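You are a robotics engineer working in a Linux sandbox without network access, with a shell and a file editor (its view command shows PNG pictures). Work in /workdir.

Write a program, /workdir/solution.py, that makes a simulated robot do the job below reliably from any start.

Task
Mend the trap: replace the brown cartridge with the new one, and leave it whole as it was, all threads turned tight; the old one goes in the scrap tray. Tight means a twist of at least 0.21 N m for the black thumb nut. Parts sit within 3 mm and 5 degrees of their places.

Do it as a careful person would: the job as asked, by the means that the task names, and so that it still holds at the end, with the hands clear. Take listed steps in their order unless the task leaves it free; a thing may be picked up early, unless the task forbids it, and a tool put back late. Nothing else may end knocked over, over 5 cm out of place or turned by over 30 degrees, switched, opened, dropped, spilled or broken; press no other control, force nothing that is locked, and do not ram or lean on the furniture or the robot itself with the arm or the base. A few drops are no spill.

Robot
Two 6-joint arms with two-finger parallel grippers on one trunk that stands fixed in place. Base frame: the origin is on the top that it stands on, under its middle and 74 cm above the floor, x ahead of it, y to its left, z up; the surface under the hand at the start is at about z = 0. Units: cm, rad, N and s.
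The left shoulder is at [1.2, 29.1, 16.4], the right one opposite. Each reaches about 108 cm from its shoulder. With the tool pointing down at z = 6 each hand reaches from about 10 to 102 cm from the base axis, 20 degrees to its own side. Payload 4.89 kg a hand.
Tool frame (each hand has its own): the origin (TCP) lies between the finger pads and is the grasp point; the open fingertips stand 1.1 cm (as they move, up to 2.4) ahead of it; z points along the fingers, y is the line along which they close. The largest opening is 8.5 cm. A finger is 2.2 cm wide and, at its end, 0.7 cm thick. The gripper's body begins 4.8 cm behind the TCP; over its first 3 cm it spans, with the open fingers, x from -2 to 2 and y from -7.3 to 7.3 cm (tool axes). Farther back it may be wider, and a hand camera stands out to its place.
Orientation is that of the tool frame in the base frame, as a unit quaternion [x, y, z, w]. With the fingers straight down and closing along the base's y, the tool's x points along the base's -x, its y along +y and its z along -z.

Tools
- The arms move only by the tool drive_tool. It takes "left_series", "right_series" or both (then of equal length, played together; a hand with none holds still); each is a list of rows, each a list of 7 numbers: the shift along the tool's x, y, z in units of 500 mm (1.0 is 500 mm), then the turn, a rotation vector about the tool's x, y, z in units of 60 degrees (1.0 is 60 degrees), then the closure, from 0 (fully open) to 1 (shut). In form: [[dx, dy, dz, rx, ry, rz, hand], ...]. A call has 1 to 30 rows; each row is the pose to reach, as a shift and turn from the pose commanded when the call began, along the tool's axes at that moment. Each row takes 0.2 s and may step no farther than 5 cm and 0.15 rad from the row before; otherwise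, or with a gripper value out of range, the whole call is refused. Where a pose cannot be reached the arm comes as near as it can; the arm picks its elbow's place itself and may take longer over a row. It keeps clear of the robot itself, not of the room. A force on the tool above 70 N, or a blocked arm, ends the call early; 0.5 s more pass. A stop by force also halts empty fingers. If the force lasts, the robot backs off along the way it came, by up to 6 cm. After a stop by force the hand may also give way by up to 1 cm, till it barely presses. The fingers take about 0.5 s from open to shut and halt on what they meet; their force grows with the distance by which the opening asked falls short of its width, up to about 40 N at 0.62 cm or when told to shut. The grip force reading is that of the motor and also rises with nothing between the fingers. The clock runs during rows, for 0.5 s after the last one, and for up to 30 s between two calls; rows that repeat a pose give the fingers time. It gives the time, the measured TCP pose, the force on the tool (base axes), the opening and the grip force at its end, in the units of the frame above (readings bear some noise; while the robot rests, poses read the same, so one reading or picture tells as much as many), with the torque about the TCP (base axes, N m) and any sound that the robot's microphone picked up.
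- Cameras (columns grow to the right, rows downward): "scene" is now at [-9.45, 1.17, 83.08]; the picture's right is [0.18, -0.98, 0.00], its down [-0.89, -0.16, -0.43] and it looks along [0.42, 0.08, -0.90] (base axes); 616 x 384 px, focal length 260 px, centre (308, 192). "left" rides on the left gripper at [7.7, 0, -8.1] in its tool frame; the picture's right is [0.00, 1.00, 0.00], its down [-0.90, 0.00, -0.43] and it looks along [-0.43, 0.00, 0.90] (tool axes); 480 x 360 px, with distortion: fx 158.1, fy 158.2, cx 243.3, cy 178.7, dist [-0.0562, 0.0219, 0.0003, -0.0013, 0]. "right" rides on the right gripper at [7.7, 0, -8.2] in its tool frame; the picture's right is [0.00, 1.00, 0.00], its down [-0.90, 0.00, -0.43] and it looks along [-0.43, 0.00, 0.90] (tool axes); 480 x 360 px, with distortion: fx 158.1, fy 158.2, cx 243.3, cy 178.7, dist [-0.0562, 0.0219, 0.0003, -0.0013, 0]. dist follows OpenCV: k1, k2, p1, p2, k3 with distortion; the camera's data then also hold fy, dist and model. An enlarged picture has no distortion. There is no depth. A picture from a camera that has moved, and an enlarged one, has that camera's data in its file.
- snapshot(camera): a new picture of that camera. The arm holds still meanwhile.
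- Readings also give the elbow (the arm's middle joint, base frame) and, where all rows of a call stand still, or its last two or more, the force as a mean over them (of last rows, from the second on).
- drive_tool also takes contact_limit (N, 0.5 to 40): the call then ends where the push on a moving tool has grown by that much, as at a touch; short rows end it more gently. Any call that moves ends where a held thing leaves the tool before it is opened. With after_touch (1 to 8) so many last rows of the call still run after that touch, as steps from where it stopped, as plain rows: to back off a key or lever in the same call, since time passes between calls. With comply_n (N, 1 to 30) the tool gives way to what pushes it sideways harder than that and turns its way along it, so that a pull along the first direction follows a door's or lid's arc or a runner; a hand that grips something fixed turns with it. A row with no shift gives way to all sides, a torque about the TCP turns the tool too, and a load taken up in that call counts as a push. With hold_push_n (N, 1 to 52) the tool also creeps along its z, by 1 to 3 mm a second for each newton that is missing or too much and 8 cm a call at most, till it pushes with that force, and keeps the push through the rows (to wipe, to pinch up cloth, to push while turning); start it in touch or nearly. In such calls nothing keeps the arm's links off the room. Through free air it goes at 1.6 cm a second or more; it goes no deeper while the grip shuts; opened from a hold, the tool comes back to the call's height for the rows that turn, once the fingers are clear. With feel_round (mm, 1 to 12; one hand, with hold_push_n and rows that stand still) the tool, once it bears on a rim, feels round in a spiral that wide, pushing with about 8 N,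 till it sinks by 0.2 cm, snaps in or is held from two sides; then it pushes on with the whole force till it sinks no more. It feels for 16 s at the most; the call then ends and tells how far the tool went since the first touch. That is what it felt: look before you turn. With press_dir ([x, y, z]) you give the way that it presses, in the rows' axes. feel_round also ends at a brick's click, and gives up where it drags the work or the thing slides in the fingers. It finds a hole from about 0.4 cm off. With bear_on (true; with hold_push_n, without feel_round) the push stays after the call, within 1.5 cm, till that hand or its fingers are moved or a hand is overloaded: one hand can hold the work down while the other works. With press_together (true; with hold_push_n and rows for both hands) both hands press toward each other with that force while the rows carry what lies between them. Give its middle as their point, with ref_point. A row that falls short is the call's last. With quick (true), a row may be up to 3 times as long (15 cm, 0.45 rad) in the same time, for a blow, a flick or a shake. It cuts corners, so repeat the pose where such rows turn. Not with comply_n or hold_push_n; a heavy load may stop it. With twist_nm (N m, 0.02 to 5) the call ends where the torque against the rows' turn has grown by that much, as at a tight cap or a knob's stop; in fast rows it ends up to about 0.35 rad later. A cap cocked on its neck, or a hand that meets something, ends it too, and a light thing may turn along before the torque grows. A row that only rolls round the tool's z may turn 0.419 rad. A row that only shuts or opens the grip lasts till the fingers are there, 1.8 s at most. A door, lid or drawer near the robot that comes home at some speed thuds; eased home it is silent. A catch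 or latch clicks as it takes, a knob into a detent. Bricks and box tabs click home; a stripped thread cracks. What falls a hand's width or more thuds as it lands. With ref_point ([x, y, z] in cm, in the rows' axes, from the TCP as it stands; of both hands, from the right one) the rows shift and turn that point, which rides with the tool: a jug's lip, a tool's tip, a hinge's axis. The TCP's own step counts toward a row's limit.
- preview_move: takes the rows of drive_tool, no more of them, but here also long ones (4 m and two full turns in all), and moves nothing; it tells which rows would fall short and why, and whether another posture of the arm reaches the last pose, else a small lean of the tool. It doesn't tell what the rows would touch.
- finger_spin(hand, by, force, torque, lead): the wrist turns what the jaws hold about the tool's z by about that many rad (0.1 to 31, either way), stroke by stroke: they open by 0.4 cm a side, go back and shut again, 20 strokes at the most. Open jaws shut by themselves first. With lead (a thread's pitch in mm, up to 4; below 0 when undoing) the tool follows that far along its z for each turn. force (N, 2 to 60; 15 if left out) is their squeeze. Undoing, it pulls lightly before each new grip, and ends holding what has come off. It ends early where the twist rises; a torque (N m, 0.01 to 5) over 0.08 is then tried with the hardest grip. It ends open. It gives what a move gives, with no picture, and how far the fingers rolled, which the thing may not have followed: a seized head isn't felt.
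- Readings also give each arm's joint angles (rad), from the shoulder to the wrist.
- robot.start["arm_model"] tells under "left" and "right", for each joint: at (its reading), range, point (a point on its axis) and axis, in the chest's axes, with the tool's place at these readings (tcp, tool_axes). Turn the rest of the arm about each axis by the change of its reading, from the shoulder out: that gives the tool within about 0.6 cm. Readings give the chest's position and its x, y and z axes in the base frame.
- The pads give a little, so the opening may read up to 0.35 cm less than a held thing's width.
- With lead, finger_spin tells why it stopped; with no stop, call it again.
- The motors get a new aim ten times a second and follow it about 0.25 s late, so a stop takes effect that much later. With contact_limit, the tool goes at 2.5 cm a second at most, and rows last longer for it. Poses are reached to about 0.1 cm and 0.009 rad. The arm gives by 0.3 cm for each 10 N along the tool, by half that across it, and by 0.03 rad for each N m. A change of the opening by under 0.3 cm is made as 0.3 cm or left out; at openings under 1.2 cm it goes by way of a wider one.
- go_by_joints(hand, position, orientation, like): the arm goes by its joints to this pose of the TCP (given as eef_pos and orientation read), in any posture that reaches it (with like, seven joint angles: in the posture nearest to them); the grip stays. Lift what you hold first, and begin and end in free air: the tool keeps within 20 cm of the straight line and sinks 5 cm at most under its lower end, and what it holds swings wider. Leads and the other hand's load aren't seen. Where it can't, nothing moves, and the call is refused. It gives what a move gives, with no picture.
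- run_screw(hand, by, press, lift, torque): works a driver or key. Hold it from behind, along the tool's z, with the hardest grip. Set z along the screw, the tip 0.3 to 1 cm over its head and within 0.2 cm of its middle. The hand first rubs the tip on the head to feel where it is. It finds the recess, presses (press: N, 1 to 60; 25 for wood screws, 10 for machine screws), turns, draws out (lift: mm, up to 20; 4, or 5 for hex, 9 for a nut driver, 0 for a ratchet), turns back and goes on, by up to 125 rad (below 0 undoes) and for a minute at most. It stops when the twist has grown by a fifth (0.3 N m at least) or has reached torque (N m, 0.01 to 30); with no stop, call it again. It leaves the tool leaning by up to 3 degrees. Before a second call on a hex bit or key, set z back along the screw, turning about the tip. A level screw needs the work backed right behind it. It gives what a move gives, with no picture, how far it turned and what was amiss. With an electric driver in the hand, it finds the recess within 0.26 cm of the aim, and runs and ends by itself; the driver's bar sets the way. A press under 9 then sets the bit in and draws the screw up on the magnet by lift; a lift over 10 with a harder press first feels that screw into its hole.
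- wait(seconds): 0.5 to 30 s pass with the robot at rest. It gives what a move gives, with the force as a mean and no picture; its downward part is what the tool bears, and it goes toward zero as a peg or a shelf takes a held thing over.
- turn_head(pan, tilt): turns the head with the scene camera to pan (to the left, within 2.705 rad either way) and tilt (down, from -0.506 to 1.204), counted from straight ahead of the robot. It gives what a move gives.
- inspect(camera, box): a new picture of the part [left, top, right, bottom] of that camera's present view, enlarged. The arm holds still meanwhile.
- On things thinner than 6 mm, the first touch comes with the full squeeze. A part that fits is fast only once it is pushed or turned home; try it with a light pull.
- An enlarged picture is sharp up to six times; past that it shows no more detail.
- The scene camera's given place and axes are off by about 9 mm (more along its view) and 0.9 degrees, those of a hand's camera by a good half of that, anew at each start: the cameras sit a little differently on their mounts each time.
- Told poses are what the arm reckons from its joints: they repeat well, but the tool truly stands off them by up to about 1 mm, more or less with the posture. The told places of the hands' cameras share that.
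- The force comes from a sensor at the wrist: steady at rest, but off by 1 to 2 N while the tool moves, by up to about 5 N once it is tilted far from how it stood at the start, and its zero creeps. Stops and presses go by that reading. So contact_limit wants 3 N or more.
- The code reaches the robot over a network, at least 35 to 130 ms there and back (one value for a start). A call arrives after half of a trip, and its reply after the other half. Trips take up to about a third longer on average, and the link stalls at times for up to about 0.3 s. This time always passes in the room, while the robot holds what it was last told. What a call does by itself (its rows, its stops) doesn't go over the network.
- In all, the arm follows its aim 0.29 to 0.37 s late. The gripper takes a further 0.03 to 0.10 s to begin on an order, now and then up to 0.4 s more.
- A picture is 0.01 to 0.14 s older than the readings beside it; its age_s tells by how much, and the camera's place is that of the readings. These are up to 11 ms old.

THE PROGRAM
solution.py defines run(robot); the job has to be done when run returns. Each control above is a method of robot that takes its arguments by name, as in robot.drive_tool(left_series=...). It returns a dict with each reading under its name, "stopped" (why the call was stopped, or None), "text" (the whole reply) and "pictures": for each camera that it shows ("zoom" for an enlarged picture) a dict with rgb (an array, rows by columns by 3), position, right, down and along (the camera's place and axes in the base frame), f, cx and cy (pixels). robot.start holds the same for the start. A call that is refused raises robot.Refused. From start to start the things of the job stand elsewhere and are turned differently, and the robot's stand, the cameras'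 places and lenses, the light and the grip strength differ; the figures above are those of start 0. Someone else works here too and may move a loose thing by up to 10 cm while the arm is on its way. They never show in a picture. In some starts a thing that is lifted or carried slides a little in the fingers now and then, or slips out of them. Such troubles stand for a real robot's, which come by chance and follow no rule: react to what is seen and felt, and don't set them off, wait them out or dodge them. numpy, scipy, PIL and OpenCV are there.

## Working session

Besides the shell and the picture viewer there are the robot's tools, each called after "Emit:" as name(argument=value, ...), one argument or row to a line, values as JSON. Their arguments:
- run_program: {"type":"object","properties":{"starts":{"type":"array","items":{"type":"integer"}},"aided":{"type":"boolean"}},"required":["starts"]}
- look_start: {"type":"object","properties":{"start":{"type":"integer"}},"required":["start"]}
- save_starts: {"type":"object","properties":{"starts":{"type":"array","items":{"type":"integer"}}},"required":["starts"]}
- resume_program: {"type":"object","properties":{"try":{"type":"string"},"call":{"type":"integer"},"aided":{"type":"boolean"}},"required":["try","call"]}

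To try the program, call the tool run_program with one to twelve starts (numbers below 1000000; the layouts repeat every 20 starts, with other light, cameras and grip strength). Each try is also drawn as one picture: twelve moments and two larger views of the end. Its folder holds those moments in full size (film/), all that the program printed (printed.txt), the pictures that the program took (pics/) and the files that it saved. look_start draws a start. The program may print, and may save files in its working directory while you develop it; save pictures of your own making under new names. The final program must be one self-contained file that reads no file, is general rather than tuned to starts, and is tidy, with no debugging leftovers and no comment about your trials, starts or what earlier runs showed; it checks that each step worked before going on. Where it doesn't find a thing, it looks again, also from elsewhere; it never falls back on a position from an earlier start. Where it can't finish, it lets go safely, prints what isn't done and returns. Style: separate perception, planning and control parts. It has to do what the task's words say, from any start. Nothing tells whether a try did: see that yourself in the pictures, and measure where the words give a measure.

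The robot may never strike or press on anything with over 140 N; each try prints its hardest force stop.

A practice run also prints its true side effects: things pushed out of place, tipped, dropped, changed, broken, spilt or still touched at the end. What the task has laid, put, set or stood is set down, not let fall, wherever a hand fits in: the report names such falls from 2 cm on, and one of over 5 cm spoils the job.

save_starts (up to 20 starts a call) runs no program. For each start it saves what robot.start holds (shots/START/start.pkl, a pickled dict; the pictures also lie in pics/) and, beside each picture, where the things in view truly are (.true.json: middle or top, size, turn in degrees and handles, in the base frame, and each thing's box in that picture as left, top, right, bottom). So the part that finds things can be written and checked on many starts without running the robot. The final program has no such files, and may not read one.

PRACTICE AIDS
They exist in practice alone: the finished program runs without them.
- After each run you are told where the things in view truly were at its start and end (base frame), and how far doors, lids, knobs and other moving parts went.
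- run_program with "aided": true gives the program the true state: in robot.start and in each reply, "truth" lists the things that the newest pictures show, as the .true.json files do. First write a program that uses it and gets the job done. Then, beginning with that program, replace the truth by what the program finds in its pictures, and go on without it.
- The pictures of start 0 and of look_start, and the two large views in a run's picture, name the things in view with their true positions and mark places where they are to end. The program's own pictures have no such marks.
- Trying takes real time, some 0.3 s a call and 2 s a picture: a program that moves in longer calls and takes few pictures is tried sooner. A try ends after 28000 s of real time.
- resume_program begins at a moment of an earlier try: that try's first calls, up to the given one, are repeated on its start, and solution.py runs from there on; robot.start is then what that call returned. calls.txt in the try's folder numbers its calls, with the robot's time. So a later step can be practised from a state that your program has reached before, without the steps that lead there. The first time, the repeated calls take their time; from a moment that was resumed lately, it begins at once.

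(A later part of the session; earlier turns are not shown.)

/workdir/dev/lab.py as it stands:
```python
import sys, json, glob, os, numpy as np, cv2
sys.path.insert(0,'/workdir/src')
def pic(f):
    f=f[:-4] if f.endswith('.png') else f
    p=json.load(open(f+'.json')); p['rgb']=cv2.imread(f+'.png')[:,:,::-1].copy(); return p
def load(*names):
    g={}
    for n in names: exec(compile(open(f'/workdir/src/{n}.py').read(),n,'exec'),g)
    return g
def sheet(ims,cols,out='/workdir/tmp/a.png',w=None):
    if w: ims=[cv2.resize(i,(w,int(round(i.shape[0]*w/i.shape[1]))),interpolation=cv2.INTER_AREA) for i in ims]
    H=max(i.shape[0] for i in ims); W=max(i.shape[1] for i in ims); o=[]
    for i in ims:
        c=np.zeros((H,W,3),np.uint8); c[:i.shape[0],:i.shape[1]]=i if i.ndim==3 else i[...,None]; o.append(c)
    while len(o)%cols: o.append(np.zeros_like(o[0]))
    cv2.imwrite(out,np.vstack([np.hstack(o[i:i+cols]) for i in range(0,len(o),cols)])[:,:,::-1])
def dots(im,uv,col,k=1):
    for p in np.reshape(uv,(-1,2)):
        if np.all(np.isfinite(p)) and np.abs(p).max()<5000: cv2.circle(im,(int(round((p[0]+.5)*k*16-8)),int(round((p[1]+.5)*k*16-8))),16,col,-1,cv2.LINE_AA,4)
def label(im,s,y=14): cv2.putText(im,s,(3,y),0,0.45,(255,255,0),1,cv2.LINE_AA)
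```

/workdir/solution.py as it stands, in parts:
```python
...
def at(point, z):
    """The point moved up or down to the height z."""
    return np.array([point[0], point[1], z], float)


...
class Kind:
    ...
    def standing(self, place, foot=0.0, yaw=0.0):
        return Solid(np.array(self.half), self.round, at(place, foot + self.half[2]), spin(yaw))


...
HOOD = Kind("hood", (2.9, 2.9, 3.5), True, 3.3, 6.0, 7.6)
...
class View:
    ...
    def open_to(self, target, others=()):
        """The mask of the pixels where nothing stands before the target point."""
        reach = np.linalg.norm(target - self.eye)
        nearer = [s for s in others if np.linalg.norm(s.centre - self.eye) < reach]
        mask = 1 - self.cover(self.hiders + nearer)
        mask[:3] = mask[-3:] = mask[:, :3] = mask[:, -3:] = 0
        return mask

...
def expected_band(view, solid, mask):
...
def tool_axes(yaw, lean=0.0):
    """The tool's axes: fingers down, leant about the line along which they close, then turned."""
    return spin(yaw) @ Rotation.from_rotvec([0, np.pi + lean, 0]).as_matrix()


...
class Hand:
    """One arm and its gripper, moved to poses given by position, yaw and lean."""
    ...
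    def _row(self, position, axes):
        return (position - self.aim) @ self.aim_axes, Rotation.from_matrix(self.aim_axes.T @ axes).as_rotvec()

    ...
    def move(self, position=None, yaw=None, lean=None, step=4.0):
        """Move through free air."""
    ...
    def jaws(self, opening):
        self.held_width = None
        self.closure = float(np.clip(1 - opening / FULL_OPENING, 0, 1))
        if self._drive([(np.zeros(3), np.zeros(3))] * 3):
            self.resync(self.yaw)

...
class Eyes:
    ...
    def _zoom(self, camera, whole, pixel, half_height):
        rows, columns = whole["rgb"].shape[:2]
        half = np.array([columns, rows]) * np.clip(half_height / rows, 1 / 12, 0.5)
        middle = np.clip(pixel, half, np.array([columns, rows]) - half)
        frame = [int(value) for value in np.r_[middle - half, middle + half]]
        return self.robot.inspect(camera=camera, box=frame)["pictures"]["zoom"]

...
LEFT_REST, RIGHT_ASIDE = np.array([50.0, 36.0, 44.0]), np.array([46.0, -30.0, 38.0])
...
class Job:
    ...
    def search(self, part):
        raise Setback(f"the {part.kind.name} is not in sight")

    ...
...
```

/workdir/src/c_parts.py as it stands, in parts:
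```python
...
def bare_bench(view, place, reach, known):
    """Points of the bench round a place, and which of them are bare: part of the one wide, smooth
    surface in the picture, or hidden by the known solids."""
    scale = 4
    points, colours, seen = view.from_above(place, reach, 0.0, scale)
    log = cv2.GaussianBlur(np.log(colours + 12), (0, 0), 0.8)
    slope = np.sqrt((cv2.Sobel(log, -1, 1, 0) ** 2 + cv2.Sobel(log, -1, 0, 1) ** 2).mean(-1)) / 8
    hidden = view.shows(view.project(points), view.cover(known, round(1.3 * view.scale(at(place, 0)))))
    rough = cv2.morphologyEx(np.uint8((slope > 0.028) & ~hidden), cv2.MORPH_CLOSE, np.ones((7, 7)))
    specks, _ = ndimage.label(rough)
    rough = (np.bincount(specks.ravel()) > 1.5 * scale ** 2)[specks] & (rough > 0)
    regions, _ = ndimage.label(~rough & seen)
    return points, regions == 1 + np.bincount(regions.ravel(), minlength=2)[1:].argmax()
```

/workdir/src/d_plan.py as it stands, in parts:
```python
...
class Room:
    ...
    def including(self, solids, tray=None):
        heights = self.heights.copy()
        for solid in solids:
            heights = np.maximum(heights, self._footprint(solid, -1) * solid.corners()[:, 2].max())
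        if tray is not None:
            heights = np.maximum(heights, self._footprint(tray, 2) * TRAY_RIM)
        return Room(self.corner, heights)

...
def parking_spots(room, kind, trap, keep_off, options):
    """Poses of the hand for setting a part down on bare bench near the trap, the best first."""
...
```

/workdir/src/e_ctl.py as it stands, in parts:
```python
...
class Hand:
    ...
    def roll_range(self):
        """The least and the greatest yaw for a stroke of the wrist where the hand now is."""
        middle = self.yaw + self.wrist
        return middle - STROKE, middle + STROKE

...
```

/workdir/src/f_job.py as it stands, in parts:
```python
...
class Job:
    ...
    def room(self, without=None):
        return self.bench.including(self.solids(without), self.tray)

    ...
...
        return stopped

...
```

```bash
        hand.settle()
        if hand.lower(position[2], limit=5, slow=0) or not hand.grip(kind.width):
            hand.jaws(kind.opening)
            raise Setback(f"the fingers did not get hold of the {kind.name}")
        part.fitted, part.solid, self.carried = False, None, part

    def fetch(self, part):
        """Find a part that lies about, and take it."""
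        hand, kind = self.hand, part.kind
        if part.solid is None:
            self.search(part)
        hand.jaws(kind.opening)
        for _ in range(4):
            place = part.solid.centre
            options = YAWS if kind.round else aligned_yaws(heading(part.solid.axes[:, 0]))
            yaw = self.choose_yaw(part, at(place, kind.hang), options)
            self.travel(place, yaw, OVERVIEW)
            if not self.sight(part, self.eyes.from_hand(place, 14.0), place, 12.0):
                self.search(part)
            if apart(part.solid.centre, place) > 1.0:
                continue
            place = part.solid.centre
            hand.move(at(place, hand.aim[2]))
            if hand.lower(kind.height + 6.0, slow=0):
                raise Setback(f"something is in the way over the {kind.name}")
            if not self.sight(part, self.eyes.from_hand(place, max(kind.half) + 3.0), place, 1.5):
                continue
            if not kind.round:
                hand.move(None, hand.yaw + wrap(heading(part.solid.axes[:, 0]) - hand.yaw, np.pi))
            return self.pick(part, at(part.solid.centre, kind.hang))
        raise Setback(f"the {kind.name} is not where it was seen")

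    def set_down(self, position, yaw):
        """Lower the carried part until it stands, and let go of it."""
        hand, part = self.hand, self.carried
        self.travel(position, yaw)
        touched = hand.lower(position[2] - 0.25)
        if hand.position[2] > position[2] + part.kind.height:
            raise Setback(f"something lies where the {part.kind.name} should go")
        hand.jaws(part.kind.opening)
        part.solid = part.kind.standing(hand.aim, position[2] - part.kind.hang, hand.yaw)
        self.carried = None
        self.rise(part.solid.corners()[:, 2].max() + TIP + 2)
        return touched

    def park(self):
        part = self.carried
        keep_off = [(other.solid.centre, 7.0 + max(part.kind.half)) for other in self.parts
                    if other.kind is NEW and other.solid is not None]
        for spot, yaw in parking_spots(self.room(), part.kind, self.trap, keep_off, YAWS[1::3]):
            if self.can_go(spot, yaw):
                return self.set_down(spot, yaw)
        raise Setback(f"there is no room for the {part.kind.name}")

    # ---- Taking the trap apart --------------------------------------------------------

    def take_off(self, part):
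        if part.fitted:
            self.lift_off(part)
        if self.carried is part:
            self.park()

    def lift_off(self, part):
        kind = part.kind
        if kind is NUT:
            return self.unscrew(part)
        self.travel(self.trap.place, self.trap_yaw())
        self.hand.jaws(kind.opening)
        self.pick(part, at(self.trap.place, kind.seat + kind.hang))
        if self.hand.glide(at(self.hand.aim, self.hand.aim[2] + 3.0), step=0.5, contact_limit=20):
            raise Setback(f"the {kind.name} sticks")

    def grip_nut(self, nut, end):
        """Take a fresh grip on a nut on its stud, with the wrist at one end (0 or 1) of its stroke."""
        hand, stud = self.hand, self.trap.stud(nut.side)
        hand.jaws(NUT.opening)
        if apart(hand.aim, stud) > 0.5 or hand.aim[2] > nut.foot + NUT.hang + 1.0:
            self.travel(stud, hand.yaw)
            hand.move(None, hand.roll_range()[end])
            if hand.lower(nut.foot + NUT.hang, limit=5, slow=0):
                raise Setback("something is in the way over the nut")
        else:
            hand.move(None, hand.roll_range()[end])
        if np.abs(hand.position - at(stud, nut.foot + NUT.hang)).max() > 0.07:
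            hand.move(at(stud, nut.foot + NUT.hang))
            hand.settle()
        if not hand.grip(NUT.width + 0.05):
            raise Setback("the fingers did not get hold of the nut")

    def turn_nut(self, nut, by, **guards):
        """Turn the gripped nut (anticlockwise, which undoes it, if above 0). Returns the stop."""
        start = self.hand.yaw
        stopped = self.hand.roll(start + by, THREAD_PITCH, **guards)
        risen = (self.hand.yaw - start) * THREAD_PITCH / (2 * np.pi)
        nut.foot = float(np.clip(nut.foot + risen, NUT.seat, THREAD_START))
        return stopped

    def on_thread(self):
        return self.hand.pull(0.3 * UP) > 4.0

    def unscrew(self, nut):
        for _ in range(12):
            self.grip_nut(nut, 0)
            self.turn_nut(nut, 2 * STROKE)
            if nut.foot > THREAD_START - 1.5 * THREAD_PITCH and not self.on_thread():
                if not self.hand.glide(self.hand.aim + 1.5 * UP, step=0.25, contact_limit=8):
                    nut.fitted, self.carried = False, nut
                    return
        raise Setback("the nut does not come off")

    def scrap(self):
        hand, old = self.hand, self.old
        if old.fitted:
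            self.lift_off(old)
        elif self.carried is not old:
            self.fetch(old)
        tray = self.tray
        position = at(tray.centre, TRAY_FLOOR + OLD.hang)
        yaw = self.choose_yaw(old, position, aligned_yaws(heading(tray.axes[:, 0]), np.pi / 2))
        self.travel(position, yaw)
        self.tray = find_tray(self.eyes.from_hand(tray.centre, 18.0), tray.centre, 22.0) or tray
        self.set_down(at(self.tray.centre, position[2]), yaw)

    # ---- Putting the trap together ----------------------------------------------------

    def captive(self):
        """Whether the held part is stopped to both sides, as in its seat."""
        sideways = 0.35 * self.hand.aim_axes[:, 1]
        return self.hand.pull(sideways) + self.hand.pull(-sideways) > 9.0

    def insert(self, place, yaw, foot):
        """Lower the carried part into its seat, feeling for it if it stops short."""
        hand, kind = self.hand, self.carried.kind
        home = foot + kind.hang
        self.travel(place, yaw)
        hand.settle()
        if not hand.lower(home - 0.4, limit=5, slow=3.5):
            raise Setback(f"the {kind.name} met nothing")
        if hand.position[2] > home + 0.15:
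            hand.feel_in()
            hand.glide(hand.aim + 0.25 * UP)
            if apart(hand.position, place) > 0.7 or not self.captive():
                raise Setback(f"the {kind.name} did not go into its seat")

    def height_at(self, place, expected):
        """Feel with the shut fingertips how high the top is at a place."""
        hand = self.hand
        self.rise(expected + TIP + 3.0)
        hand.jaws(0)
        hand.move(at(place, hand.aim[2]))
        hand.lower(expected + TIP - 0.6, limit=5)
        height = hand.position[2] - TIP
        self.rise(hand.aim[2] + 1.5)
        return height

    def fit(self, part):
        kind = part.kind
        if self.carried is not part:
            self.fetch(part)
        self.insert(self.trap.place, self.trap_yaw(), kind.seat)
        self.hand.jaws(kind.opening)
        part.fitted, self.carried = True, None
        top = kind.seat + kind.height
        if abs(self.height_at(self.trap.place, top) - top) > 0.3:
            raise Setback(f"the {kind.name} does not sit right")

    def start_nut(self, nut, side):
        """Set a nut on a stud and turn it until it has caught the thread."""
        hand = self.hand
        if not nut.fitted:
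            if self.carried is not nut:
                self.fetch(nut)
            self.travel(self.trap.stud(side), hand.yaw)
            self.insert(self.trap.stud(side), hand.roll_range()[1], THREAD_START)
            hand.glide(hand.aim - 0.12 * UP)
            hand.roll(hand.roll_range()[0], THREAD_PITCH, twist_nm=0.2)
            nut.fitted, nut.side, nut.foot, self.carried = True, side, THREAD_START - 0.05, None
        for _ in range(3):
            self.grip_nut(nut, 1)
            hand.glide(hand.aim - 0.1 * UP)
            self.turn_nut(nut, -2 * STROKE, twist_nm=0.2)
            if self.on_thread():
                return
            nut.foot = THREAD_START - 0.05
        raise Setback("the nut does not catch the thread")

    def snug(self, nut, lowest=None):
        """Run a nut down until it bears, or until its foot is about as low as asked."""
        for _ in range(10):
            if lowest and nut.foot < lowest + 0.5 * THREAD_PITCH:
                return
            self.grip_nut(nut, 1)
            if self.turn_nut(nut, -2 * STROKE, twist_nm=0.16):
                return
        raise Setback("the nut does not come to bear")

    def back_off(self, nut, by):
        self.turn_nut(nut, min(by, self.hand.roll_range()[1] - self.hand.yaw)) if False else None
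        self.grip_nut(nut, 0)
        self.turn_nut(nut, by)

    def run_down(self):
        """Bring the nuts down in turn, so that the bar stays level."""
        first, second = self.nuts
        self.snug(first, NUT.seat + 0.2)
        self.snug(second)
        self.back_off(second, 3.5)
        self.snug(first)
        self.back_off(first, 0.8)
        self.snug(second)
        self.snug(first)

    def tighten(self):
        for by in (0.3, 0.5, 0.8):
            for nut in self.nuts:
                self.grip_nut(nut, 1)
                self.turn_nut(nut, -by, step=0.1, twist_nm=0.6)
        for nut in self.nuts:
            self.grip_nut(nut, 1)
            if not self.turn_nut(nut, -0.3, step=0.04, twist_nm=1.5 * TIGHT):
                raise Setback("a nut is not tight yet")

    def check(self):
        hand = self.hand
        hand.jaws(NUT.opening)
        self.travel(self.trap.place, self.trap_yaw() - np.pi / 2, OVERVIEW)
        view = self.eyes.from_hand(at(self.trap.place, 9.0), 8.5)
        if trap_support(view, self.trap, (4, 5, 6), 4) < 0.7:
            raise Setback("the trap does not look whole")
        self.rise(HIGH)

    def recover(self, setback):
        raise setback


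def run(robot):
    job = Job(robot)
    for name, step in job.steps():
        step()
EOF
cat > dev/spy.py <<'EOF'


# ---------------- development only ----------------
import json as _json, traceback as _tb, time as _time
_log = open('log.txt', 'w'); _pics = open('pics.jsonl', 'w')
def _say(*a): print(*a, file=_log, flush=True)
_NAMES = {'black thumb nut': 'nut', 'red clamp bar': 'bar', 'clear trap hood': 'hood', 'brown cartridge': 'old', 'new cartridge': 'new', 'scrap tray': 'tray'}
class _Spy:
    def __init__(s, robot): s.r = robot; s.start = robot.start; s.Refused = robot.Refused; s.n = 0; s.truth = []; s.t = 0; s.job = None
    def __getattr__(s, name):
        f = getattr(s.r, name)
        def call(**kw):
            r = f(**kw); s.n += 1; s.t = r.get('time', s.t)
            rows = kw.get('right_series'); g = {k: v for k, v in kw.items() if not k.endswith('series')}
            extra = [l for l in r['text'].split('\n') if not l.startswith(('left', 'right', 'chest', 'head', 'time'))]
            if name == 'inspect':
                s.truth = [x for x in r.get('truth', []) if x['name'] in _NAMES and 'centre' in x]
                z = r['pictures']['zoom']; h = s.job.hand; e = s.job.eyes
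                _pics.write(_json.dumps(dict(n=s.n, camera=kw['camera'], eye=list(z['position']), f=z['f'], cx=z['cx'], truth=s.truth, pos=h.position.tolist(), axes=h.axes.tolist(), width=h.width,
                    mount=(e.scene_mount if kw['camera'] == 'scene' else e.hand_mount).tolist(), trap=s.job.trap and [*s.job.trap.place[:2], s.job.trap.yaw]), default=float) + '\n'); _pics.flush()
                _say(f'  {s.n} inspect', kw['camera'], [(_NAMES[x['name']], x['centre'], x['yaw'], x['tilt']) for x in s.truth])
            elif name == 'preview_move':
                if 'every row' not in r['text']: _say(f'  {s.n} preview', r['text'][:150])
            elif 'right_eef_pos' in r:
                _say(f'  {s.n} t={s.t} {name[:5]} {len(rows) if rows else ""} {g or ""} p={r["right_eef_pos"]} j7={r["right_joint angles"][6]:.2f} w={r["right_width"]} F={r.get("right_mean force", r["right_contact_force"])} Tz={r["right_torque"][2]}', str(extra)[:330] if extra else '')
            return r
        return call
def _trace(cls, names, result=False):
    for n in names:
        def w(f=getattr(cls, n), n=n):
            def g(self, *a, **k):
                show = lambda x: x.kind.name if isinstance(x, Part) else np.round(x, 2).tolist() if isinstance(x, (np.ndarray, float)) else '' if isinstance(x, View) else str(x)[:80]
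                if not result: _say(f'> {n}', *[show(x) for x in a])
                r = f(self, *a, **k)
                if result: _say(f'= {n}', *[show(x) for x in a], '->', show(r))
                return r
            return g
        setattr(cls, n, w())
_trace(Job, [n for n in ('take_off', 'scrap', 'fit', 'fetch', 'park', 'set_down', 'insert', 'start_nut', 'snug', 'back_off', 'tighten', 'check', 'search', 'recover', 'pick', 'stand_up', 'unscrew', 'turn_over') if hasattr(Job, n)])
_trace(Job, ['height_at', 'measure_trap', 'choose_yaw'], True); _trace(Hand, ['pull'], True)
_find, _cal, _run, _init = find_parts, calibrate, run, Job.__init__
def find_parts(view, kind, *a, **k):
    S = _find(view, kind, *a, **k)
    _say('# find', kind.name, [(round(float(q), 2), np.round(s.centre, 2).tolist()) for q, s in S[:2]])
    if _CHEAT:
        key = {NUT: 'nut', BAR: 'bar', HOOD: 'hood', OLD: 'old', NEW: 'new'}[kind]
        T = [x for x in _spy.truth if _NAMES[x['name']] == key and apart(x['centre'], a[0]) <= a[1] and x['centre'][2] < kind.height and not x['tilt']]
        good = [(q, s) for q, s in S if q > SURE and any(apart(x['centre'], s.centre) < 0.25 for x in T)]
        if len(good) < len(T) or any(q > SURE for q, s in S[len(good):]): _say('# WRONG', kind.name)
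        S = good + [(0.99, kind.standing(x['centre'], 0, np.radians(x['yaw']))) for x in T if all(apart(x['centre'], s.centre) > 1 for q, s in good)]
    return S
def calibrate(views, *a):
    r = _cal(views, *a); _say('# cal', len(views), np.round(r[0], 3).tolist(), np.round(r[1].place[:2], 2).tolist(), round(r[1].yaw, 3), round(r[2], 2)); return r
def _init2(self, robot): _spy.job = self; _init(self, robot)
Job.__init__ = _init2
def run(robot):
    global _spy
    _spy = _Spy(robot)
    try: _run(_spy)
    except Exception as e:
        _say(_tb.format_exc()); print('EXC', repr(e)[:200])
        try:
            h = _spy.job.hand; _spy.inspect(camera='right', box=[0, 0, 480, 360]); h.jaws(h.width + 1.4); h.move(at(h.aim, 25)); _spy.inspect(camera='right', box=[0, 0, 480, 360]); h.move(at(h.aim, 36)); h.move(RIGHT_ASIDE); _spy.job.eyes.from_head(WORKPLACE, 28)
        except Exception as e: _say(_tb.format_exc())
EOF
cat > dev/build.sh <<'EOF'
#!/bin/bash
# build.sh [spy|cheat|final] [extra files]
cd /workdir; m=$1; shift
cat src/a_model.py src/b_see.py src/c_parts.py src/d_plan.py src/e_ctl.py src/f_job.py > solution.py
if [ "$m" != final ]; then cat dev/spy.py >> solution.py; [ "$m" = cheat ] && echo "_CHEAT = True" >> solution.py || echo "_CHEAT = False" >> solution.py; for f in "$@"; do cat $f >> solution.py; done; fi
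python3 -m py_compile solution.py && wc -l solution.py
EOF
chmod +x dev/build.sh; dev/build.sh cheat
cat > tmp/t5.py <<'EOF'
import sys,time,re,pickle; sys.path.insert(0,'dev')
from lab import *
globals().update(load('a_model','b_see','c_parts','d_plan','e_ctl','f_job'))
print({k:(v if k!='rgb' else v.shape) for k,v in pickle.load(open('shots/0/start.pkl','rb'))['pictures']['right'].items()})
ims=[]
for s in (1,5,7,8,9,11,12,17):
    d=f'runs/010_start{s}'; fs=sorted(glob.glob(d+'/pics/*_zoom.png')); L=json.load(open(d+'/log.json')); T=np.array(L['T']); tp=Trap(T,np.pi/2)
    sv=View(pic(fs[0]),np.load(d+'/smount.npy')); new=find_parts(sv,NEW,T,36,tp.whole())[0][1]; tray=find_tray(sv,(28,0),45)
    bench=Room.from_bare(*bare_bench(sv,(28,0),42,tp.whole()+[tray,new])); S=tp.whole()+[new]; t0=time.time(); P=[]
    for k in (NUT,NUT,BAR,HOOD):
        spot,yaw=parking_spots(bench.including(S,tray),k,tp,[(new.centre,7+max(k.half))],YAWS[1::3])[0]; S.append(k.standing(spot,0,yaw)); P.append((spot,yaw))
    room=bench.including(tp.base()+tp.studs()+S[8:],tray); y=ranked_yaws(room,at(new.centre,5),6,YAWS,1.5)[0]; P.append((new.centre,y))
    print(s,'%.1fs'%(time.time()-t0),[(p[:2].round().tolist(),round(y,1)) for p,y in P],room.clearance(at(new.centre,5),y,6))
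    H=bench.including(S,tray).heights; im=cv2.applyColorMap(np.uint8(np.sqrt(H/27)*255),cv2.COLORMAP_VIRIDIS)[:,:,::-1].copy(); im=cv2.resize(im,None,fx=2,fy=2,interpolation=cv2.INTER_NEAREST)
    for p,y in P:
        a=(p[:2]-bench.corner)*4; b=a-spin(y)[:2,0]*30; cv2.line(im,tuple(np.int32(a[::-1])),tuple(np.int32(b[::-1])),(255,0,0),1)
    ims.append(im[::-1,::-1][40:300])
sheet(ims,4)
EOF
python3 tmp/t5.py
```

```text
1393 solution.py
{'position': array([ 42.77, -24.56,  41.57]), 'right': array([-1.e-04,  1.e+00,  3.e-04]), 'down': array([ 0.9035, -0.    ,  0.4286]), 'along': array([ 4.286e-01,  3.000e-04, -9.035e-01]), 'f': 158.1, 'cx': 243.3, 'cy': 178.7, 'fy': 158.2, 'dist': array([-0.0562,  0.0219,  0.0003, -0.0013,  0.    ]), 'model': 'radial', 'age_s': 0.049, 'rgb': (360, 480, 3)}
1 0.4s [([18.0, -6.0], 0.0), ([40.0, -2.0], 3.1), ([16.0, -14.0], -0.8), ([16.0, 2.0], -0.8), ([40.0, -12.0], 1.6)] [3.04138127]
5 0.4s [([40.0, -5.0], 3.1), ([18.0, -6.0], 0.0), ([40.0, 3.0], 2.4), ([16.0, 2.0], -0.8), ([6.0, -11.0], 1.6)] [4.47213595]
7 0.4s [([34.0, -5.0], 2.4), ([12.0, -10.0], -1.6), ([34.0, -13.0], 0.0), ([12.0, 10.0], -1.6), ([24.0, 12.0], -1.6)] [2.5]
8 0.3s [([18.0, -6.0], 0.0), ([18.0, 4.0], -0.8), ([12.0, 12.0], -1.6), ([10.0, -10.0], -1.6), ([14.0, -20.0], -1.8)] [3.04138127]
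9 0.3s [([12.0, 10.0], -1.6), ([28.0, -13.0], 2.4), ([8.0, 16.0], 0.8), ([24.0, 24.0], -1.6), ([12.0, -12.0], 1.6)] [2.5]
11 0.3s [([12.0, 11.0], -0.8), ([34.0, -4.0], 2.4), ([8.0, 17.0], 0.0), ([34.0, 4.0], 2.4), ([15.0, 0.0], 0.8)] [0.70710678]
12 0.3s [([14.0, -10.0], 0.0), ([12.0, 10.0], -1.6), ([8.0, -14.0], -1.6), ([30.0, -15.0], 0.8), ([34.0, 4.0], 1.6)] [1.80277564]
17 0.3s [([14.0, 11.0], 0.0), ([34.0, -2.0], 3.1), ([30.0, -9.0], 0.0), ([34.0, 6.0], 3.1), ([11.0, -6.0], 1.8)] [2.]
```

View /workdir/tmp/a.png

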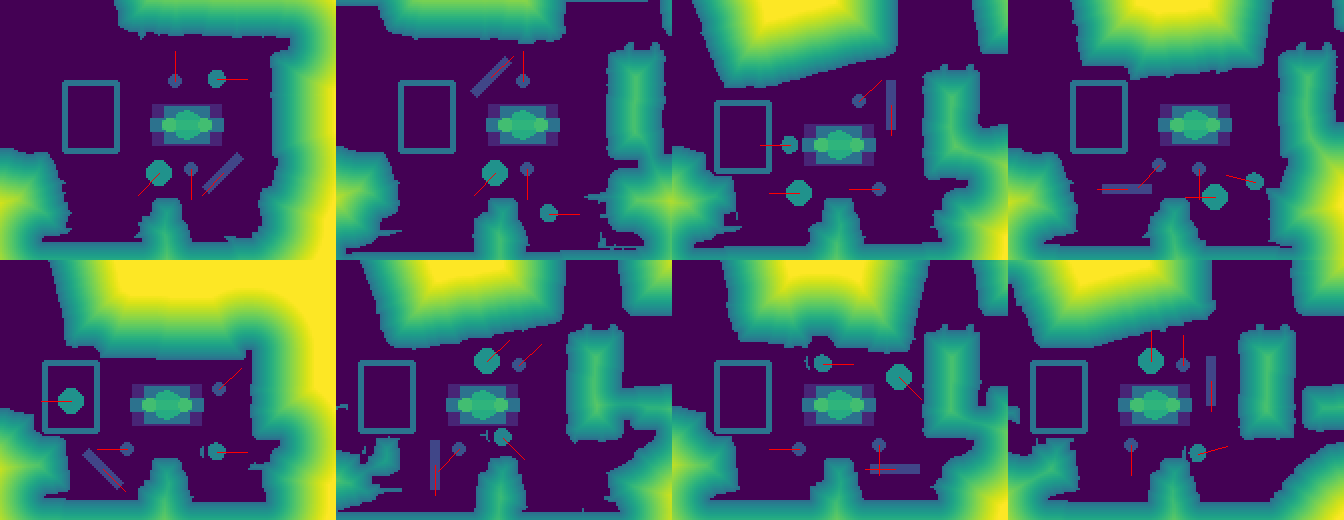

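```bash
cd /workdir; python3 - <<'EOF'
import re
def sub(f,a,b):
    s=open(f).read(); assert s.count(a)==1,(f,a,s.count(a)); open(f,'w').write(s.replace(a,b))
sub('src/c_parts.py',"""    specks, _ = ndimage.label(rough)
    rough = (np.bincount(specks.ravel()) > 1.5 * scale ** 2)[specks] & (rough > 0)
    regions, _ = ndimage.label(~rough & seen)
    return points, regions == 1 + np.bincount(regions.ravel(), minlength=2)[1:].argmax()
""","""    rough = cv2.morphologyEx(rough, cv2.MORPH_CLOSE, np.ones((3, 3))) > 0
    regions, _ = ndimage.label(~rough & seen)
    bare = regions == 1 + np.bincount(regions.ravel(), minlength=2)[1:].argmax()
    return points, ~ndimage.binary_opening(~bare, np.ones((5, 5)))
""".replace("    rough = cv2.morphologyEx(rough, cv2.MORPH_CLOSE, np.ones((3, 3))) > 0\n    regions, _ = ndimage.label(~rough & seen)","    regions, _ = ndimage.label((rough == 0) & seen)"))
sub('src/f_job.py',"parking_spots(self.room(), part.kind","parking_spots(self.room().including([self.tray]), part.kind")
sub('src/f_job.py',"        self.turn_nut(nut, min(by, self.hand.roll_range()[1] - self.hand.yaw)) if False else None\n","")
open('dev/sub.py','w').write('''def sub(f,a,b):
    f='/workdir/src/'+f+'.py' if '/' not in f else f
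    s=open(f).read(); assert s.count(a)==1,(f,a,s.count(a)); open(f,'w').write(s.replace(a,b))
''')
EOF
dev/build.sh cheat
```

```text
1391 solution.py
```

Emit:
run_program(
  starts=[2,11],
  aided=true,
)

```text
start 2: the program ran to its end; ended at 572 s after 322 calls; force stops 0; side effects: none; picture: runs/013_start2/film.png
truly, at the start (base frame, cm): new cartridge middle [41.7, -5.6, 2.8], turned -87.0 degrees; clear trap hood middle [28.5, -5.0, 6.8], turned -90.0 degrees; red clamp bar middle [28.5, -5.0, 10.9], turned -90.0 degrees; black thumb nut middle [28.5, -0.6, 12.4], turned -90.0 degrees; black thumb nut middle [28.5, -9.4, 12.4], turned -90.0 degrees; brown cartridge middle [28.5, -5.0, 6.1], turned -90.0 degrees; scrap tray top [30.5, 19.0, 0.4], turned -90.0 degrees; leaflet middle [60.1, -7.2, 13.3], turned -93.0 degrees; cream stem knob middle [43.5, -30.0, 2.8], turned 90.0 degrees; cream stem knob middle [43.5, -36.0, 2.8], turned 90.0 degrees; cream stem knob middle [36.9, -30.0, 2.8], turned -90.0 degrees; cream stem knob middle [36.9, -36.0, 2.8], turned -90.0 degrees; fittings board middle [33.5, -33.0, 1.5], turned -90.0 degrees; scrap tray middle [30.5, 19.0, 2.0], turned -90.0 degrees; centring ring middle [32.9, -30.0, 1.8], turned -90.0 degrees; centring ring middle [32.9, -36.0, 1.8], turned -90.0 degrees
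truly, at the end (base frame, cm): new cartridge middle [28.5, -5.0, 6.1], turned -87.0 degrees; clear trap hood middle [28.6, -5.0, 6.8], turned -180.0 degrees; red clamp bar middle [28.6, -5.1, 10.9], turned -90.0 degrees; black thumb nut middle [28.5, -0.6, 13.1], turned -4.0 degrees; black thumb nut middle [15.5, -4.9, 0.9], turned -65.0 degrees; brown cartridge middle [30.3, 19.2, 3.2], turned -90.0 degrees; scrap tray top [30.5, 19.0, 0.4], turned -90.0 degrees; leaflet middle [60.1, -7.2, 13.3], turned -93.0 degrees; cream stem knob middle [36.9, -30.0, 2.8], turned -90.0 degrees; cream stem knob middle [43.5, -30.0, 2.8], turned 90.0 degrees; centring ring middle [32.9, -30.0, 1.8], turned -90.0 degrees; hose nipple middle [28.3, -30.0, 2.6], turned -90.0 degrees; knurled union nut middle [23.5, -29.7, 1.9], turned -90.0 degrees; cream stem knob middle [36.9, -36.0, 2.8], turned -90.0 degrees; fittings board middle [33.5, -33.0, 1.5], turned -90.0 degrees; cream stem knob middle [43.5, -36.0, 2.8], turned 90.0 degrees
EXC Setback('the thumb nut did not go into its seat')

start 11: the program ran to its end; ended at 297 s after 161 calls; force stops 0; side effects: none; picture: runs/013_start11/film.png
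truly, at the start (base frame, cm): new cartridge middle [15.5, 0.2, 2.8], turned -22.0 degrees; clear trap hood middle [23.5, 5.0, 6.8], turned -90.0 degrees; red clamp bar middle [23.5, 5.0, 10.9], turned -90.0 degrees; black thumb nut middle [23.5, 9.4, 12.4], turned -90.0 degrees; black thumb nut middle [23.5, 0.6, 12.4], turned -90.0 degrees; brown cartridge middle [23.5, 5.0, 6.1], turned -90.0 degrees; scrap tray top [25.5, 29.0, 0.4], turned -90.0 degrees; leaflet middle [51.0, 8.0, 13.3], turned -79.0 degrees; cream stem knob middle [38.5, -20.0, 2.8], turned 90.0 degrees; cream stem knob middle [38.5, -26.0, 2.8], turned 90.0 degrees; cream stem knob middle [31.9, -20.0, 2.8], turned -90.0 degrees; cream stem knob middle [31.9, -26.0, 2.8], turned -90.0 degrees; fittings board middle [28.5, -23.0, 1.5], turned -90.0 degrees
truly, at the end (base frame, cm): new cartridge middle [15.5, 0.2, 2.8], turned -22.0 degrees; clear trap hood middle [23.5, 5.0, 6.8], turned -90.0 degrees; red clamp bar middle [11.4, 14.1, 0.6], turned -135.0 degrees; black thumb nut middle [13.4, -7.9, 0.9], turned -130.0 degrees; black thumb nut middle [33.4, -4.0, 0.9], turned -80.0 degrees; brown cartridge middle [23.5, 5.0, 6.1], turned -90.0 degrees; scrap tray top [25.5, 29.0, 0.4], turned -90.0 degrees; scrap tray middle [25.5, 29.0, 2.0], turned -90.0 degrees; knurled union nut middle [18.5, -19.7, 1.9], turned -90.0 degrees; hose nipple middle [23.3, -20.0, 2.6], turned -90.0 degrees; centring ring middle [27.9, -20.0, 1.8], turned -90.0 degrees; leaflet middle [51.0, 8.0, 13.3], turned -79.0 degrees; cream stem knob middle [31.9, -20.0, 2.8], turned -90.0 degrees; knurled union nut middle [18.5, -26.3, 1.9], turned -90.0 degrees; blanking plug middle [23.3, -26.0, 2.6], turned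 -90.0 degrees; fittings board middle [28.5, -23.0, 1.5], turned -90.0 degrees
EXC Setback('the arm did not get where it should (out of reach)')
```

```bash
cd /workdir; grep -v "^  [0-9]* t=" runs/013_start2/log.txt | grep -v "^  [0-9]* inspect" | cut -c1-170 | head -90; echo; grep -B22 -m1 Traceback runs/013_start2/log.txt | cut -c1-420; echo;  grep -B8 -m1 Traceback runs/013_start11/log.txt | cut -c1-420
```

```text
# cal 1 [0.0, 0.0, 0.0, 0.0, -0.0, 0.0] [30.34, -5.15] 1.567 1.0
# cal 1 [-0.0, 0.0, 0.0, 0.0, 0.0, -0.0] [54.15, -20.93] 1.499 0.75
# cal 1 [-0.0, -0.0, 0.0, 0.0, 0.0, 0.0] [27.78, -4.85] 1.577 0.94
# cal 6 [-0.091, 0.484, 0.384, 0.003, -0.001, -0.006] [28.48, -4.9] 1.572 0.95
= measure_trap Trap(place=array([30.33982203, -5.14890811,  0.        ]), yaw=np.float64(1.5669 -> True
# cal 1 [0.008, 0.104, -0.402, 0.019, 0.002, 0.005] [28.48, -4.9] 1.572 0.99
# find new cartridge [(0.77, [41.8, -5.47, 2.75]), (0.46, [26.44, -34.96, 2.75])]
> take_off thumb nut
> unscrew thumb nut
= pull [0.0, 0.0, 0.3] -> 9.09
= pull [0.0, 0.0, 0.3] -> 9.47
= pull [0.0, 0.0, 0.3] -> 0.77
> park
  78 preview right hand would fall short: row 6, 7, 8 (row 6: joint 6 at its end (1 is at the shoulder); short by 0.8 cm and 2.356 rad; another posture of the arm 
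  79 preview right hand would fall short: row 6, 7, 8 (row 6: joint 6 at its end (1 is at the shoulder); short by 0.7 cm and 2.409 rad; another posture of the arm 
  80 preview right hand would fall short: row 6, 7, 8, 9 (row 6: joint 6 at its end (1 is at the shoulder); short by 0.9 cm and 2.199 rad; another posture of the a
  81 preview right hand would fall short: row 6, 7, 8 (row 6: joint 6 at its end (1 is at the shoulder); short by 0.9 cm and 2.496 rad; another posture of the arm 
> set_down [15.48, -4.9, 2.55] 2.36
> take_off thumb nut
> unscrew thumb nut
= pull [0.0, 0.0, 0.3] -> 9.48
= pull [0.0, 0.0, 0.3] -> 9.57
= pull [0.0, 0.0, 0.3] -> 0.33
> park
  138 preview right hand would fall short: row 6, 7, 8 (row 6: joint 6 at its end (1 is at the shoulder); short by 1.4 cm and 2.461 rad; another posture of the arm 
  139 preview right hand would fall short: row 6, 7, 8, 9 (row 6: joint 6 at its end (1 is at the shoulder); short by 0.5 cm and 2.199 rad; another posture of the a
> set_down [38.48, -14.9, 2.55] 2.36
> take_off clamp bar
> pick clamp bar [28.48, -4.9, 12.85]
> park
  158 preview right hand would fall short: row 5, 6, 7 (row 5: joint 6 at its end (1 is at the shoulder); short by 0.7 cm and 0.977 rad; another posture of the arm 
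> set_down [17.48, -15.9, 2.55] 1.57
> take_off hood
> pick hood [28.48, -4.9, 9.3]
> park
> set_down [16.48, 3.1, 6.0] -0.79
> scrap
> pick brown cartridge [28.48, -4.9, 8.3]
= choose_yaw brown cartridge [30.3, 19.3, 5.4] [-1.57, 0.0, 1.57, 3.14] -> 1.57
> set_down [30.3, 19.3, 5.4] 1.57
> fit new cartridge
> fetch new cartridge
= choose_yaw new cartridge [41.8, -5.47, 5.0] [-1.83, -1.57, -1.31, -1.05, -0.79, -0.52, -0.26, 0.0, 0.26, 0.52, 0.79, 1.05, 1.31, 1.57, 1.83, 2.09, 2.36, 2.62, 2.88, 3.1
# find new cartridge [(1.0, [41.73, -5.57, 2.75]), (0.26, [37.04, -11.81, 2.75])]
# find new cartridge [(0.96, [41.75, -5.59, 2.75]), (0.38, [40.56, -5.19, 2.75])]
> pick new cartridge [41.75, -5.59, 5.0]
> insert [28.48, -4.9, 0.0] 1.57 3.3
= height_at [28.48, -4.9, 0.0] 8.8 -> 8.82
> fit hood
> fetch hood
= choose_yaw hood [16.5, 3.17, 6.0] [-1.83, -1.57, -1.31, -1.05, -0.79, -0.52, -0.26, 0.0, 0.26, 0.52, 0.79, 1.05, 1.31, 1.57, 1.83, 2.09, 2.36, 2.62, 2.88, 3.14, 3.4] ->
# find hood [(0.33, [17.29, 4.21, 3.5]), (0.12, [26.15, -1.38, 3.5])]
# WRONG hood
# find hood [(0.31, [16.47, 3.44, 3.5])]
# WRONG hood
> pick hood [16.4, 3.2, 6.0]
> insert [28.48, -4.9, 0.0] 1.57 3.3
= pull [-0.35, -0.0, 0.0] -> 6.75
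= pull [0.35, 0.0, -0.0] -> 6.27
= height_at [28.48, -4.9, 0.0] 10.3 -> 10.36
> fit clamp bar
> fetch clamp bar
= choose_yaw clamp bar [17.51, -15.82, 2.55] [-1.57, 1.57] -> 1.57
# find clamp bar [(0.97, [17.46, -15.86, 0.6])]
# find clamp bar [(1.0, [17.52, -15.9, 0.6])]
> pick clamp bar [17.52, -15.9, 2.55]
> insert [28.48, -4.9, 0.0] 1.57 10.3
= height_at [28.48, -4.9, 0.0] 11.5 -> 11.56
> start_nut thumb nut 1
> fetch thumb nut
= choose_yaw thumb nut [38.43, -14.86, 2.55] [-1.83, -1.57, -1.31, -1.05, -0.79, -0.52, -0.26, 0.0, 0.26, 0.52, 0.79, 1.05, 1.31, 1.57, 1.83, 2.09, 2.36, 2.62, 2.88, 3.14
# find thumb nut [(0.85, [38.4, -14.71, 0.9]), (0.08, [28.82, -11.16, 0.9])]
# find thumb nut [(0.94, [38.42, -14.79, 0.9])]
> pick thumb nut [38.42, -14.79, 2.55]
> insert [28.47, -0.5, 0.0] 3.58 12.2
= pull [0.15, -0.32, 0.0] -> 4.6
= pull [-0.15, 0.32, -0.0] -> 3.9
Traceback (most recent call last):
  File "solution.py", line 1385, in run
    try: _run(_spy)
         ~~~~^^^^^^
  File "solution.py", line 1326, in run
    step()
    ~~~~^^
  File "solution.py", line 969, in <lambda>
    ("start the first nut", lambda: self.start_nut(second, 1)),
                                    ~~~~~~~~~~~~~~^^^^^^^^^^^
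  File "solution.py", line 1360, in g
    r = f(self, *a, **k)
  File "solution.py", line 1262, in start_nut

  298 t=531.8 drive 2  p=[38.39, -14.77, 7.72] j7=-1.99 w=4.36 F=[-0.2, -0.5, 0.1] Tz=0.01 
  299 t=534.8 drive 11 {'contact_limit': 5} p=[38.41, -14.76, 2.46] j7=-1.99 w=4.36 F=[-0.3, -0.5, 0.0] Tz=0.02 
  300 t=535.9 drive 2 {'contact_limit': 5} p=[38.41, -14.76, 2.47] j7=-1.99 w=4.36 F=[-0.18, -0.6, -0.04] Tz=0.03 
  301 t=537.4 drive 3  p=[38.41, -14.76, 2.46] j7=-1.99 w=3.0 F=[-0.21, -0.81, 0.0] Tz=0.0 
  302 t=539.7 drive 8  p=[38.4, -14.78, 18.29] j7=-1.99 w=3.0 F=[0.2, -0.9, -0.7] Tz=-0.02 
  303 t=541.6 drive 6  p=[28.47, -0.51, 18.32] j7=-1.58 w=3.0 F=[0.0, -1.2, -0.6] Tz=0.0 
> insert [28.47, -0.5, 0.0] 3.58 12.2
  304 t=543.7 drive 7  p=[28.43, -0.47, 18.27] j7=-2.37 w=3.0 F=[0.0, -1.0, -0.2] Tz=-0.01 
  305 t=545.0 drive 3  p=[28.43, -0.47, 18.36] j7=-2.79 w=3.0 F=[0.3, -1.0, -0.8] Tz=-0.02 
  306 t=546.1 drive 2  p=[28.55, -0.59, 18.35] j7=-2.79 w=3.0 F=[0.0, -1.0, -0.6] Tz=-0.01 
  307 t=547.2 drive 2  p=[28.45, -0.45, 18.33] j7=-2.79 w=3.0 F=[-0.1, -0.6, -0.6] Tz=-0.02 
  308 t=551.2 drive 18 {'contact_limit': 5} p=[28.44, -0.47, 14.97] j7=-2.79 w=3.0 F=[0.3, -1.3, 0.7] Tz=0.01 ["stopped in row 17 (right hand): the force on the tool changed by as much as was asked; the commanded pose now lies on the row's line, as far along as the tool got"]
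  309 t=556.6 drive 3 {'hold_push_n': 10, 'feel_round': 4} p=[28.44, -0.61, 14.74] j7=-2.79 w=3.0 F=[-2.19, -1.3, 7.42] Tz=-0.02 ['the right tool went since the first touch: [0.01, -0.13, -0.24]', 'stopped in row 3 (right hand): it sank and bears again, or is held from two sides; the commanded pose is now the measured one']
  310 t=557.7 drive 2  p=[28.49, -0.6, 14.95] j7=-2.79 w=3.0 F=[0.2, -0.8, -0.3] Tz=0.0 
  311 t=559.0 drive 3  p=[28.49, -0.6, 14.94] j7=-2.79 w=3.0 F=[0.1, -0.79, -0.37] Tz=0.0 
  312 t=560.7 drive 5  p=[28.55, -0.81, 15.03] j7=-2.80 w=3.0 F=[-2.16, 3.36, 0.83] Tz=-0.01 
  313 t=561.9 drive 2  p=[28.5, -0.62, 14.9] j7=-2.79 w=3.0 F=[-0.2, -1.2, -0.6] Tz=-0.01 
= pull [0.15, -0.32, 0.0] -> 4.6
  314 t=563.2 drive 3  p=[28.5, -0.62, 14.91] j7=-2.79 w=3.0 F=[-0.19, -1.23, -0.46] Tz=0.0 
  315 t=564.9 drive 5  p=[28.41, -0.38, 15.05] j7=-2.78 w=3.0 F=[1.72, -5.48, 1.0] Tz=-0.04 
  316 t=566.0 drive 2  p=[28.49, -0.58, 14.92] j7=-2.79 w=3.0 F=[-0.2, -1.1, -0.7] Tz=0.0 
= pull [-0.15, 0.32, -0.0] -> 3.9
Traceback (most recent call last):

  152 t=277.8 drive 2  p=[23.45, 5.06, 18.33] j7=-0.62 w=2.4 F=[0.4, -0.1, -0.7] Tz=-0.02 
  153 t=279.9 drive 7  p=[11.4, 14.07, 18.3] j7=0.45 w=2.4 F=[0.8, -0.4, -0.7] Tz=-0.01 
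  154 t=286.2 drive 28 {'contact_limit': 4.0} p=[11.43, 14.02, 4.8] j7=0.45 w=2.4 F=[0.5, -0.2, -0.9] Tz=-0.01 
  155 t=289.0 drive 11 {'contact_limit': 4.0} p=[11.45, 14.09, 2.64] j7=0.45 w=2.4 F=[0.2, -0.4, 2.8] Tz=0.01 ["stopped in row 11 (right hand): the force on the tool changed by as much as was asked; the commanded pose now lies on the row's line, as far along as the tool got"]
  156 t=291.4 drive 3  p=[11.45, 14.08, 2.64] j7=0.45 w=4.39 F=[0.02, 0.06, 0.33] Tz=-0.01 
  157 t=292.7 drive 3  p=[11.42, 14.07, 5.58] j7=0.45 w=4.39 F=[0.1, -0.1, -0.2] Tz=-0.01 
> take_off hood
  158 t=294.2 drive 7  p=[11.41, 14.03, 12.13] j7=0.45 w=4.39 F=[0.5, -0.2, 0.0] Tz=-0.02 
Traceback (most recent call last):
```

```bash
cd /workdir; cat >> dev/lab.py <<'EOF'
KEY={'black thumb nut':'NUT','red clamp bar':'BAR','clear trap hood':'HOOD','brown cartridge':'OLD','new cartridge':'NEW'}
def shots(d,g):
    """records of a spied run with their View"""
    fs=sorted(glob.glob(d+'/pics/*_zoom.png')); R=[json.loads(l) for l in open(d+'/pics.jsonl')]; fs=fs[len(fs)-len(R):]
    for f,r in zip(fs,R):
        r['file']=f
        r['view']=lambda r=r,f=f: g['View'](pic(f),np.array(r['mount']),g['finger_solids'](np.array(r['pos']),np.array(r['axes']),r['width']) if r['camera']!='scene' else ())
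    return R
def show(v,k=1,gain=None):
    im=v.image*(gain or min(3,170/np.quantile(v.image,0.9))); im=np.clip(im,0,255).astype(np.uint8)
    return cv2.resize(im,None,fx=k,fy=k,interpolation=cv2.INTER_CUBIC) if k!=1 else im
ALL=('a_model','b_see','c_parts','d_plan','e_ctl','f_job')
EOF
cat > tmp/t6.py <<'EOF'
import sys; sys.path.insert(0,'dev')
from lab import *
g=load(*ALL); globals().update(g)
R=shots('runs/013_start2',g); ims=[]
for r in R[7:]:
    v=r['view'](); im=show(v); label(im,r['file'][-12:])
    for x in r['truth']:
        if KEY.get(x['name'])=='HOOD' and x['centre'][2]<4:
            s=HOOD.standing(x['centre']); m=v.open_to(v.eye); dots(im,expected_band(v,s,m).pixels[::3],(0,255,0))
    im[v.open_to(v.eye)==0]//=2
    ims.append(im)
sheet(ims[:9],3)
EOF
python3 tmp/t6.py
cat > dev/e11.py <<'EOF'
def run(robot):
    import re
    left=Hand(robot,'left'); left.move(LEFT_REST,0.0)
    h=Hand(robot,'right'); h.move(at(h.aim,34),0.0); h.jaws(6); h.move(np.array([28,0,34.])); h.move(np.array([28,0,24.]))
    out=open('log.txt','w'); why={}
    for yaw in (-1.57,0,0.79,1.57,3.0):
        h.move(None,yaw); print('yaw',yaw,file=out)
        for x in (24,20,16,13,10,7,4):
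            line=''
            for y in range(30,-31,-4):
                rows=[h._row(np.array([x,y,z]),tool_axes(yaw)) for z in (24,21,18,15,12,9,6,3)]
                t=robot.preview_move(right_series=[[*map(float,np.r_[s/50,w/np.radians(60)]),h.closure] for s,w in rows])['text']
                if 'every row' in t: line+=' ........'
                else:
                    m=re.search(r'short: row ([\d, ]+)\(row \d+: ([^;]*)',t); bad=[int(k) for k in m.group(1).replace(',',' ').split()] if m else []
                    c=why.setdefault(m.group(2) if m else t[:90],chr(97+len(why))); line+=' '+''.join(c if k in bad or not m else '.' for k in range(1,9))
            print('%2d'%x,line,file=out,flush=True)
    print(why,file=out)
EOF
dev/build.sh final; cat dev/e11.py >> solution.py
```

```text
1326 solution.py
```

View /workdir/tmp/a.png

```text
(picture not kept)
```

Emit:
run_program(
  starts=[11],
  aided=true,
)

```text
start 11: the program ran to its end; ended at 59 s after 570 calls; force stops 0; side effects: none; picture: runs/014_start11/film.png
truly, at the start (base frame, cm): new cartridge middle [15.5, 0.2, 2.8], turned -22.0 degrees; clear trap hood middle [23.5, 5.0, 6.8], turned -90.0 degrees; red clamp bar middle [23.5, 5.0, 10.9], turned -90.0 degrees; black thumb nut middle [23.5, 9.4, 12.4], turned -90.0 degrees; black thumb nut middle [23.5, 0.6, 12.4], turned -90.0 degrees; brown cartridge middle [23.5, 5.0, 6.1], turned -90.0 degrees; scrap tray top [25.5, 29.0, 0.4], turned -90.0 degrees; leaflet middle [51.0, 8.0, 13.3], turned -79.0 degrees; cream stem knob middle [38.5, -20.0, 2.8], turned 90.0 degrees; cream stem knob middle [38.5, -26.0, 2.8], turned 90.0 degrees; cream stem knob middle [31.9, -20.0, 2.8], turned -90.0 degrees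; cream stem knob middle [31.9, -26.0, 2.8], turned -90.0 degrees; fittings board middle [28.5, -23.0, 1.5], turned -90.0 degrees
truly, at the end (base frame, cm): new cartridge middle [15.5, 0.2, 2.8], turned -22.0 degrees; clear trap hood middle [23.5, 5.0, 6.8], turned -90.0 degrees; red clamp bar middle [23.5, 5.0, 10.9], turned -90.0 degrees; black thumb nut middle [23.5, 9.4, 12.4], turned -90.0 degrees; black thumb nut middle [23.5, 0.6, 12.4], turned -90.0 degrees; brown cartridge middle [23.5, 5.0, 6.1], turned -90.0 degrees; scrap tray top [25.5, 29.0, 0.4], turned -90.0 degrees; leaflet middle [51.0, 8.0, 13.3], turned -79.0 degrees; cream stem knob middle [31.9, -20.0, 2.8], turned -90.0 degrees; centring ring middle [27.9, -20.0, 1.8], turned -90.0 degrees; hose nipple middle [23.3, -20.0, 2.6], turned -90.0 degrees; cream stem knob middle [38.5, -20.0, 2.8], turned 90.0 degrees; knurled union nut middle [18.5, -19.7, 1.9], turned -90.0 degrees; fittings board middle [28.5, -23.0, 1.5], turned -90.0 degrees; cream stem knob middle [31.9, -26.0, 2.8], turned -90.0 degrees; centring ring middle [27.9, -26.0, 1.8], turned -90.0 degrees
```

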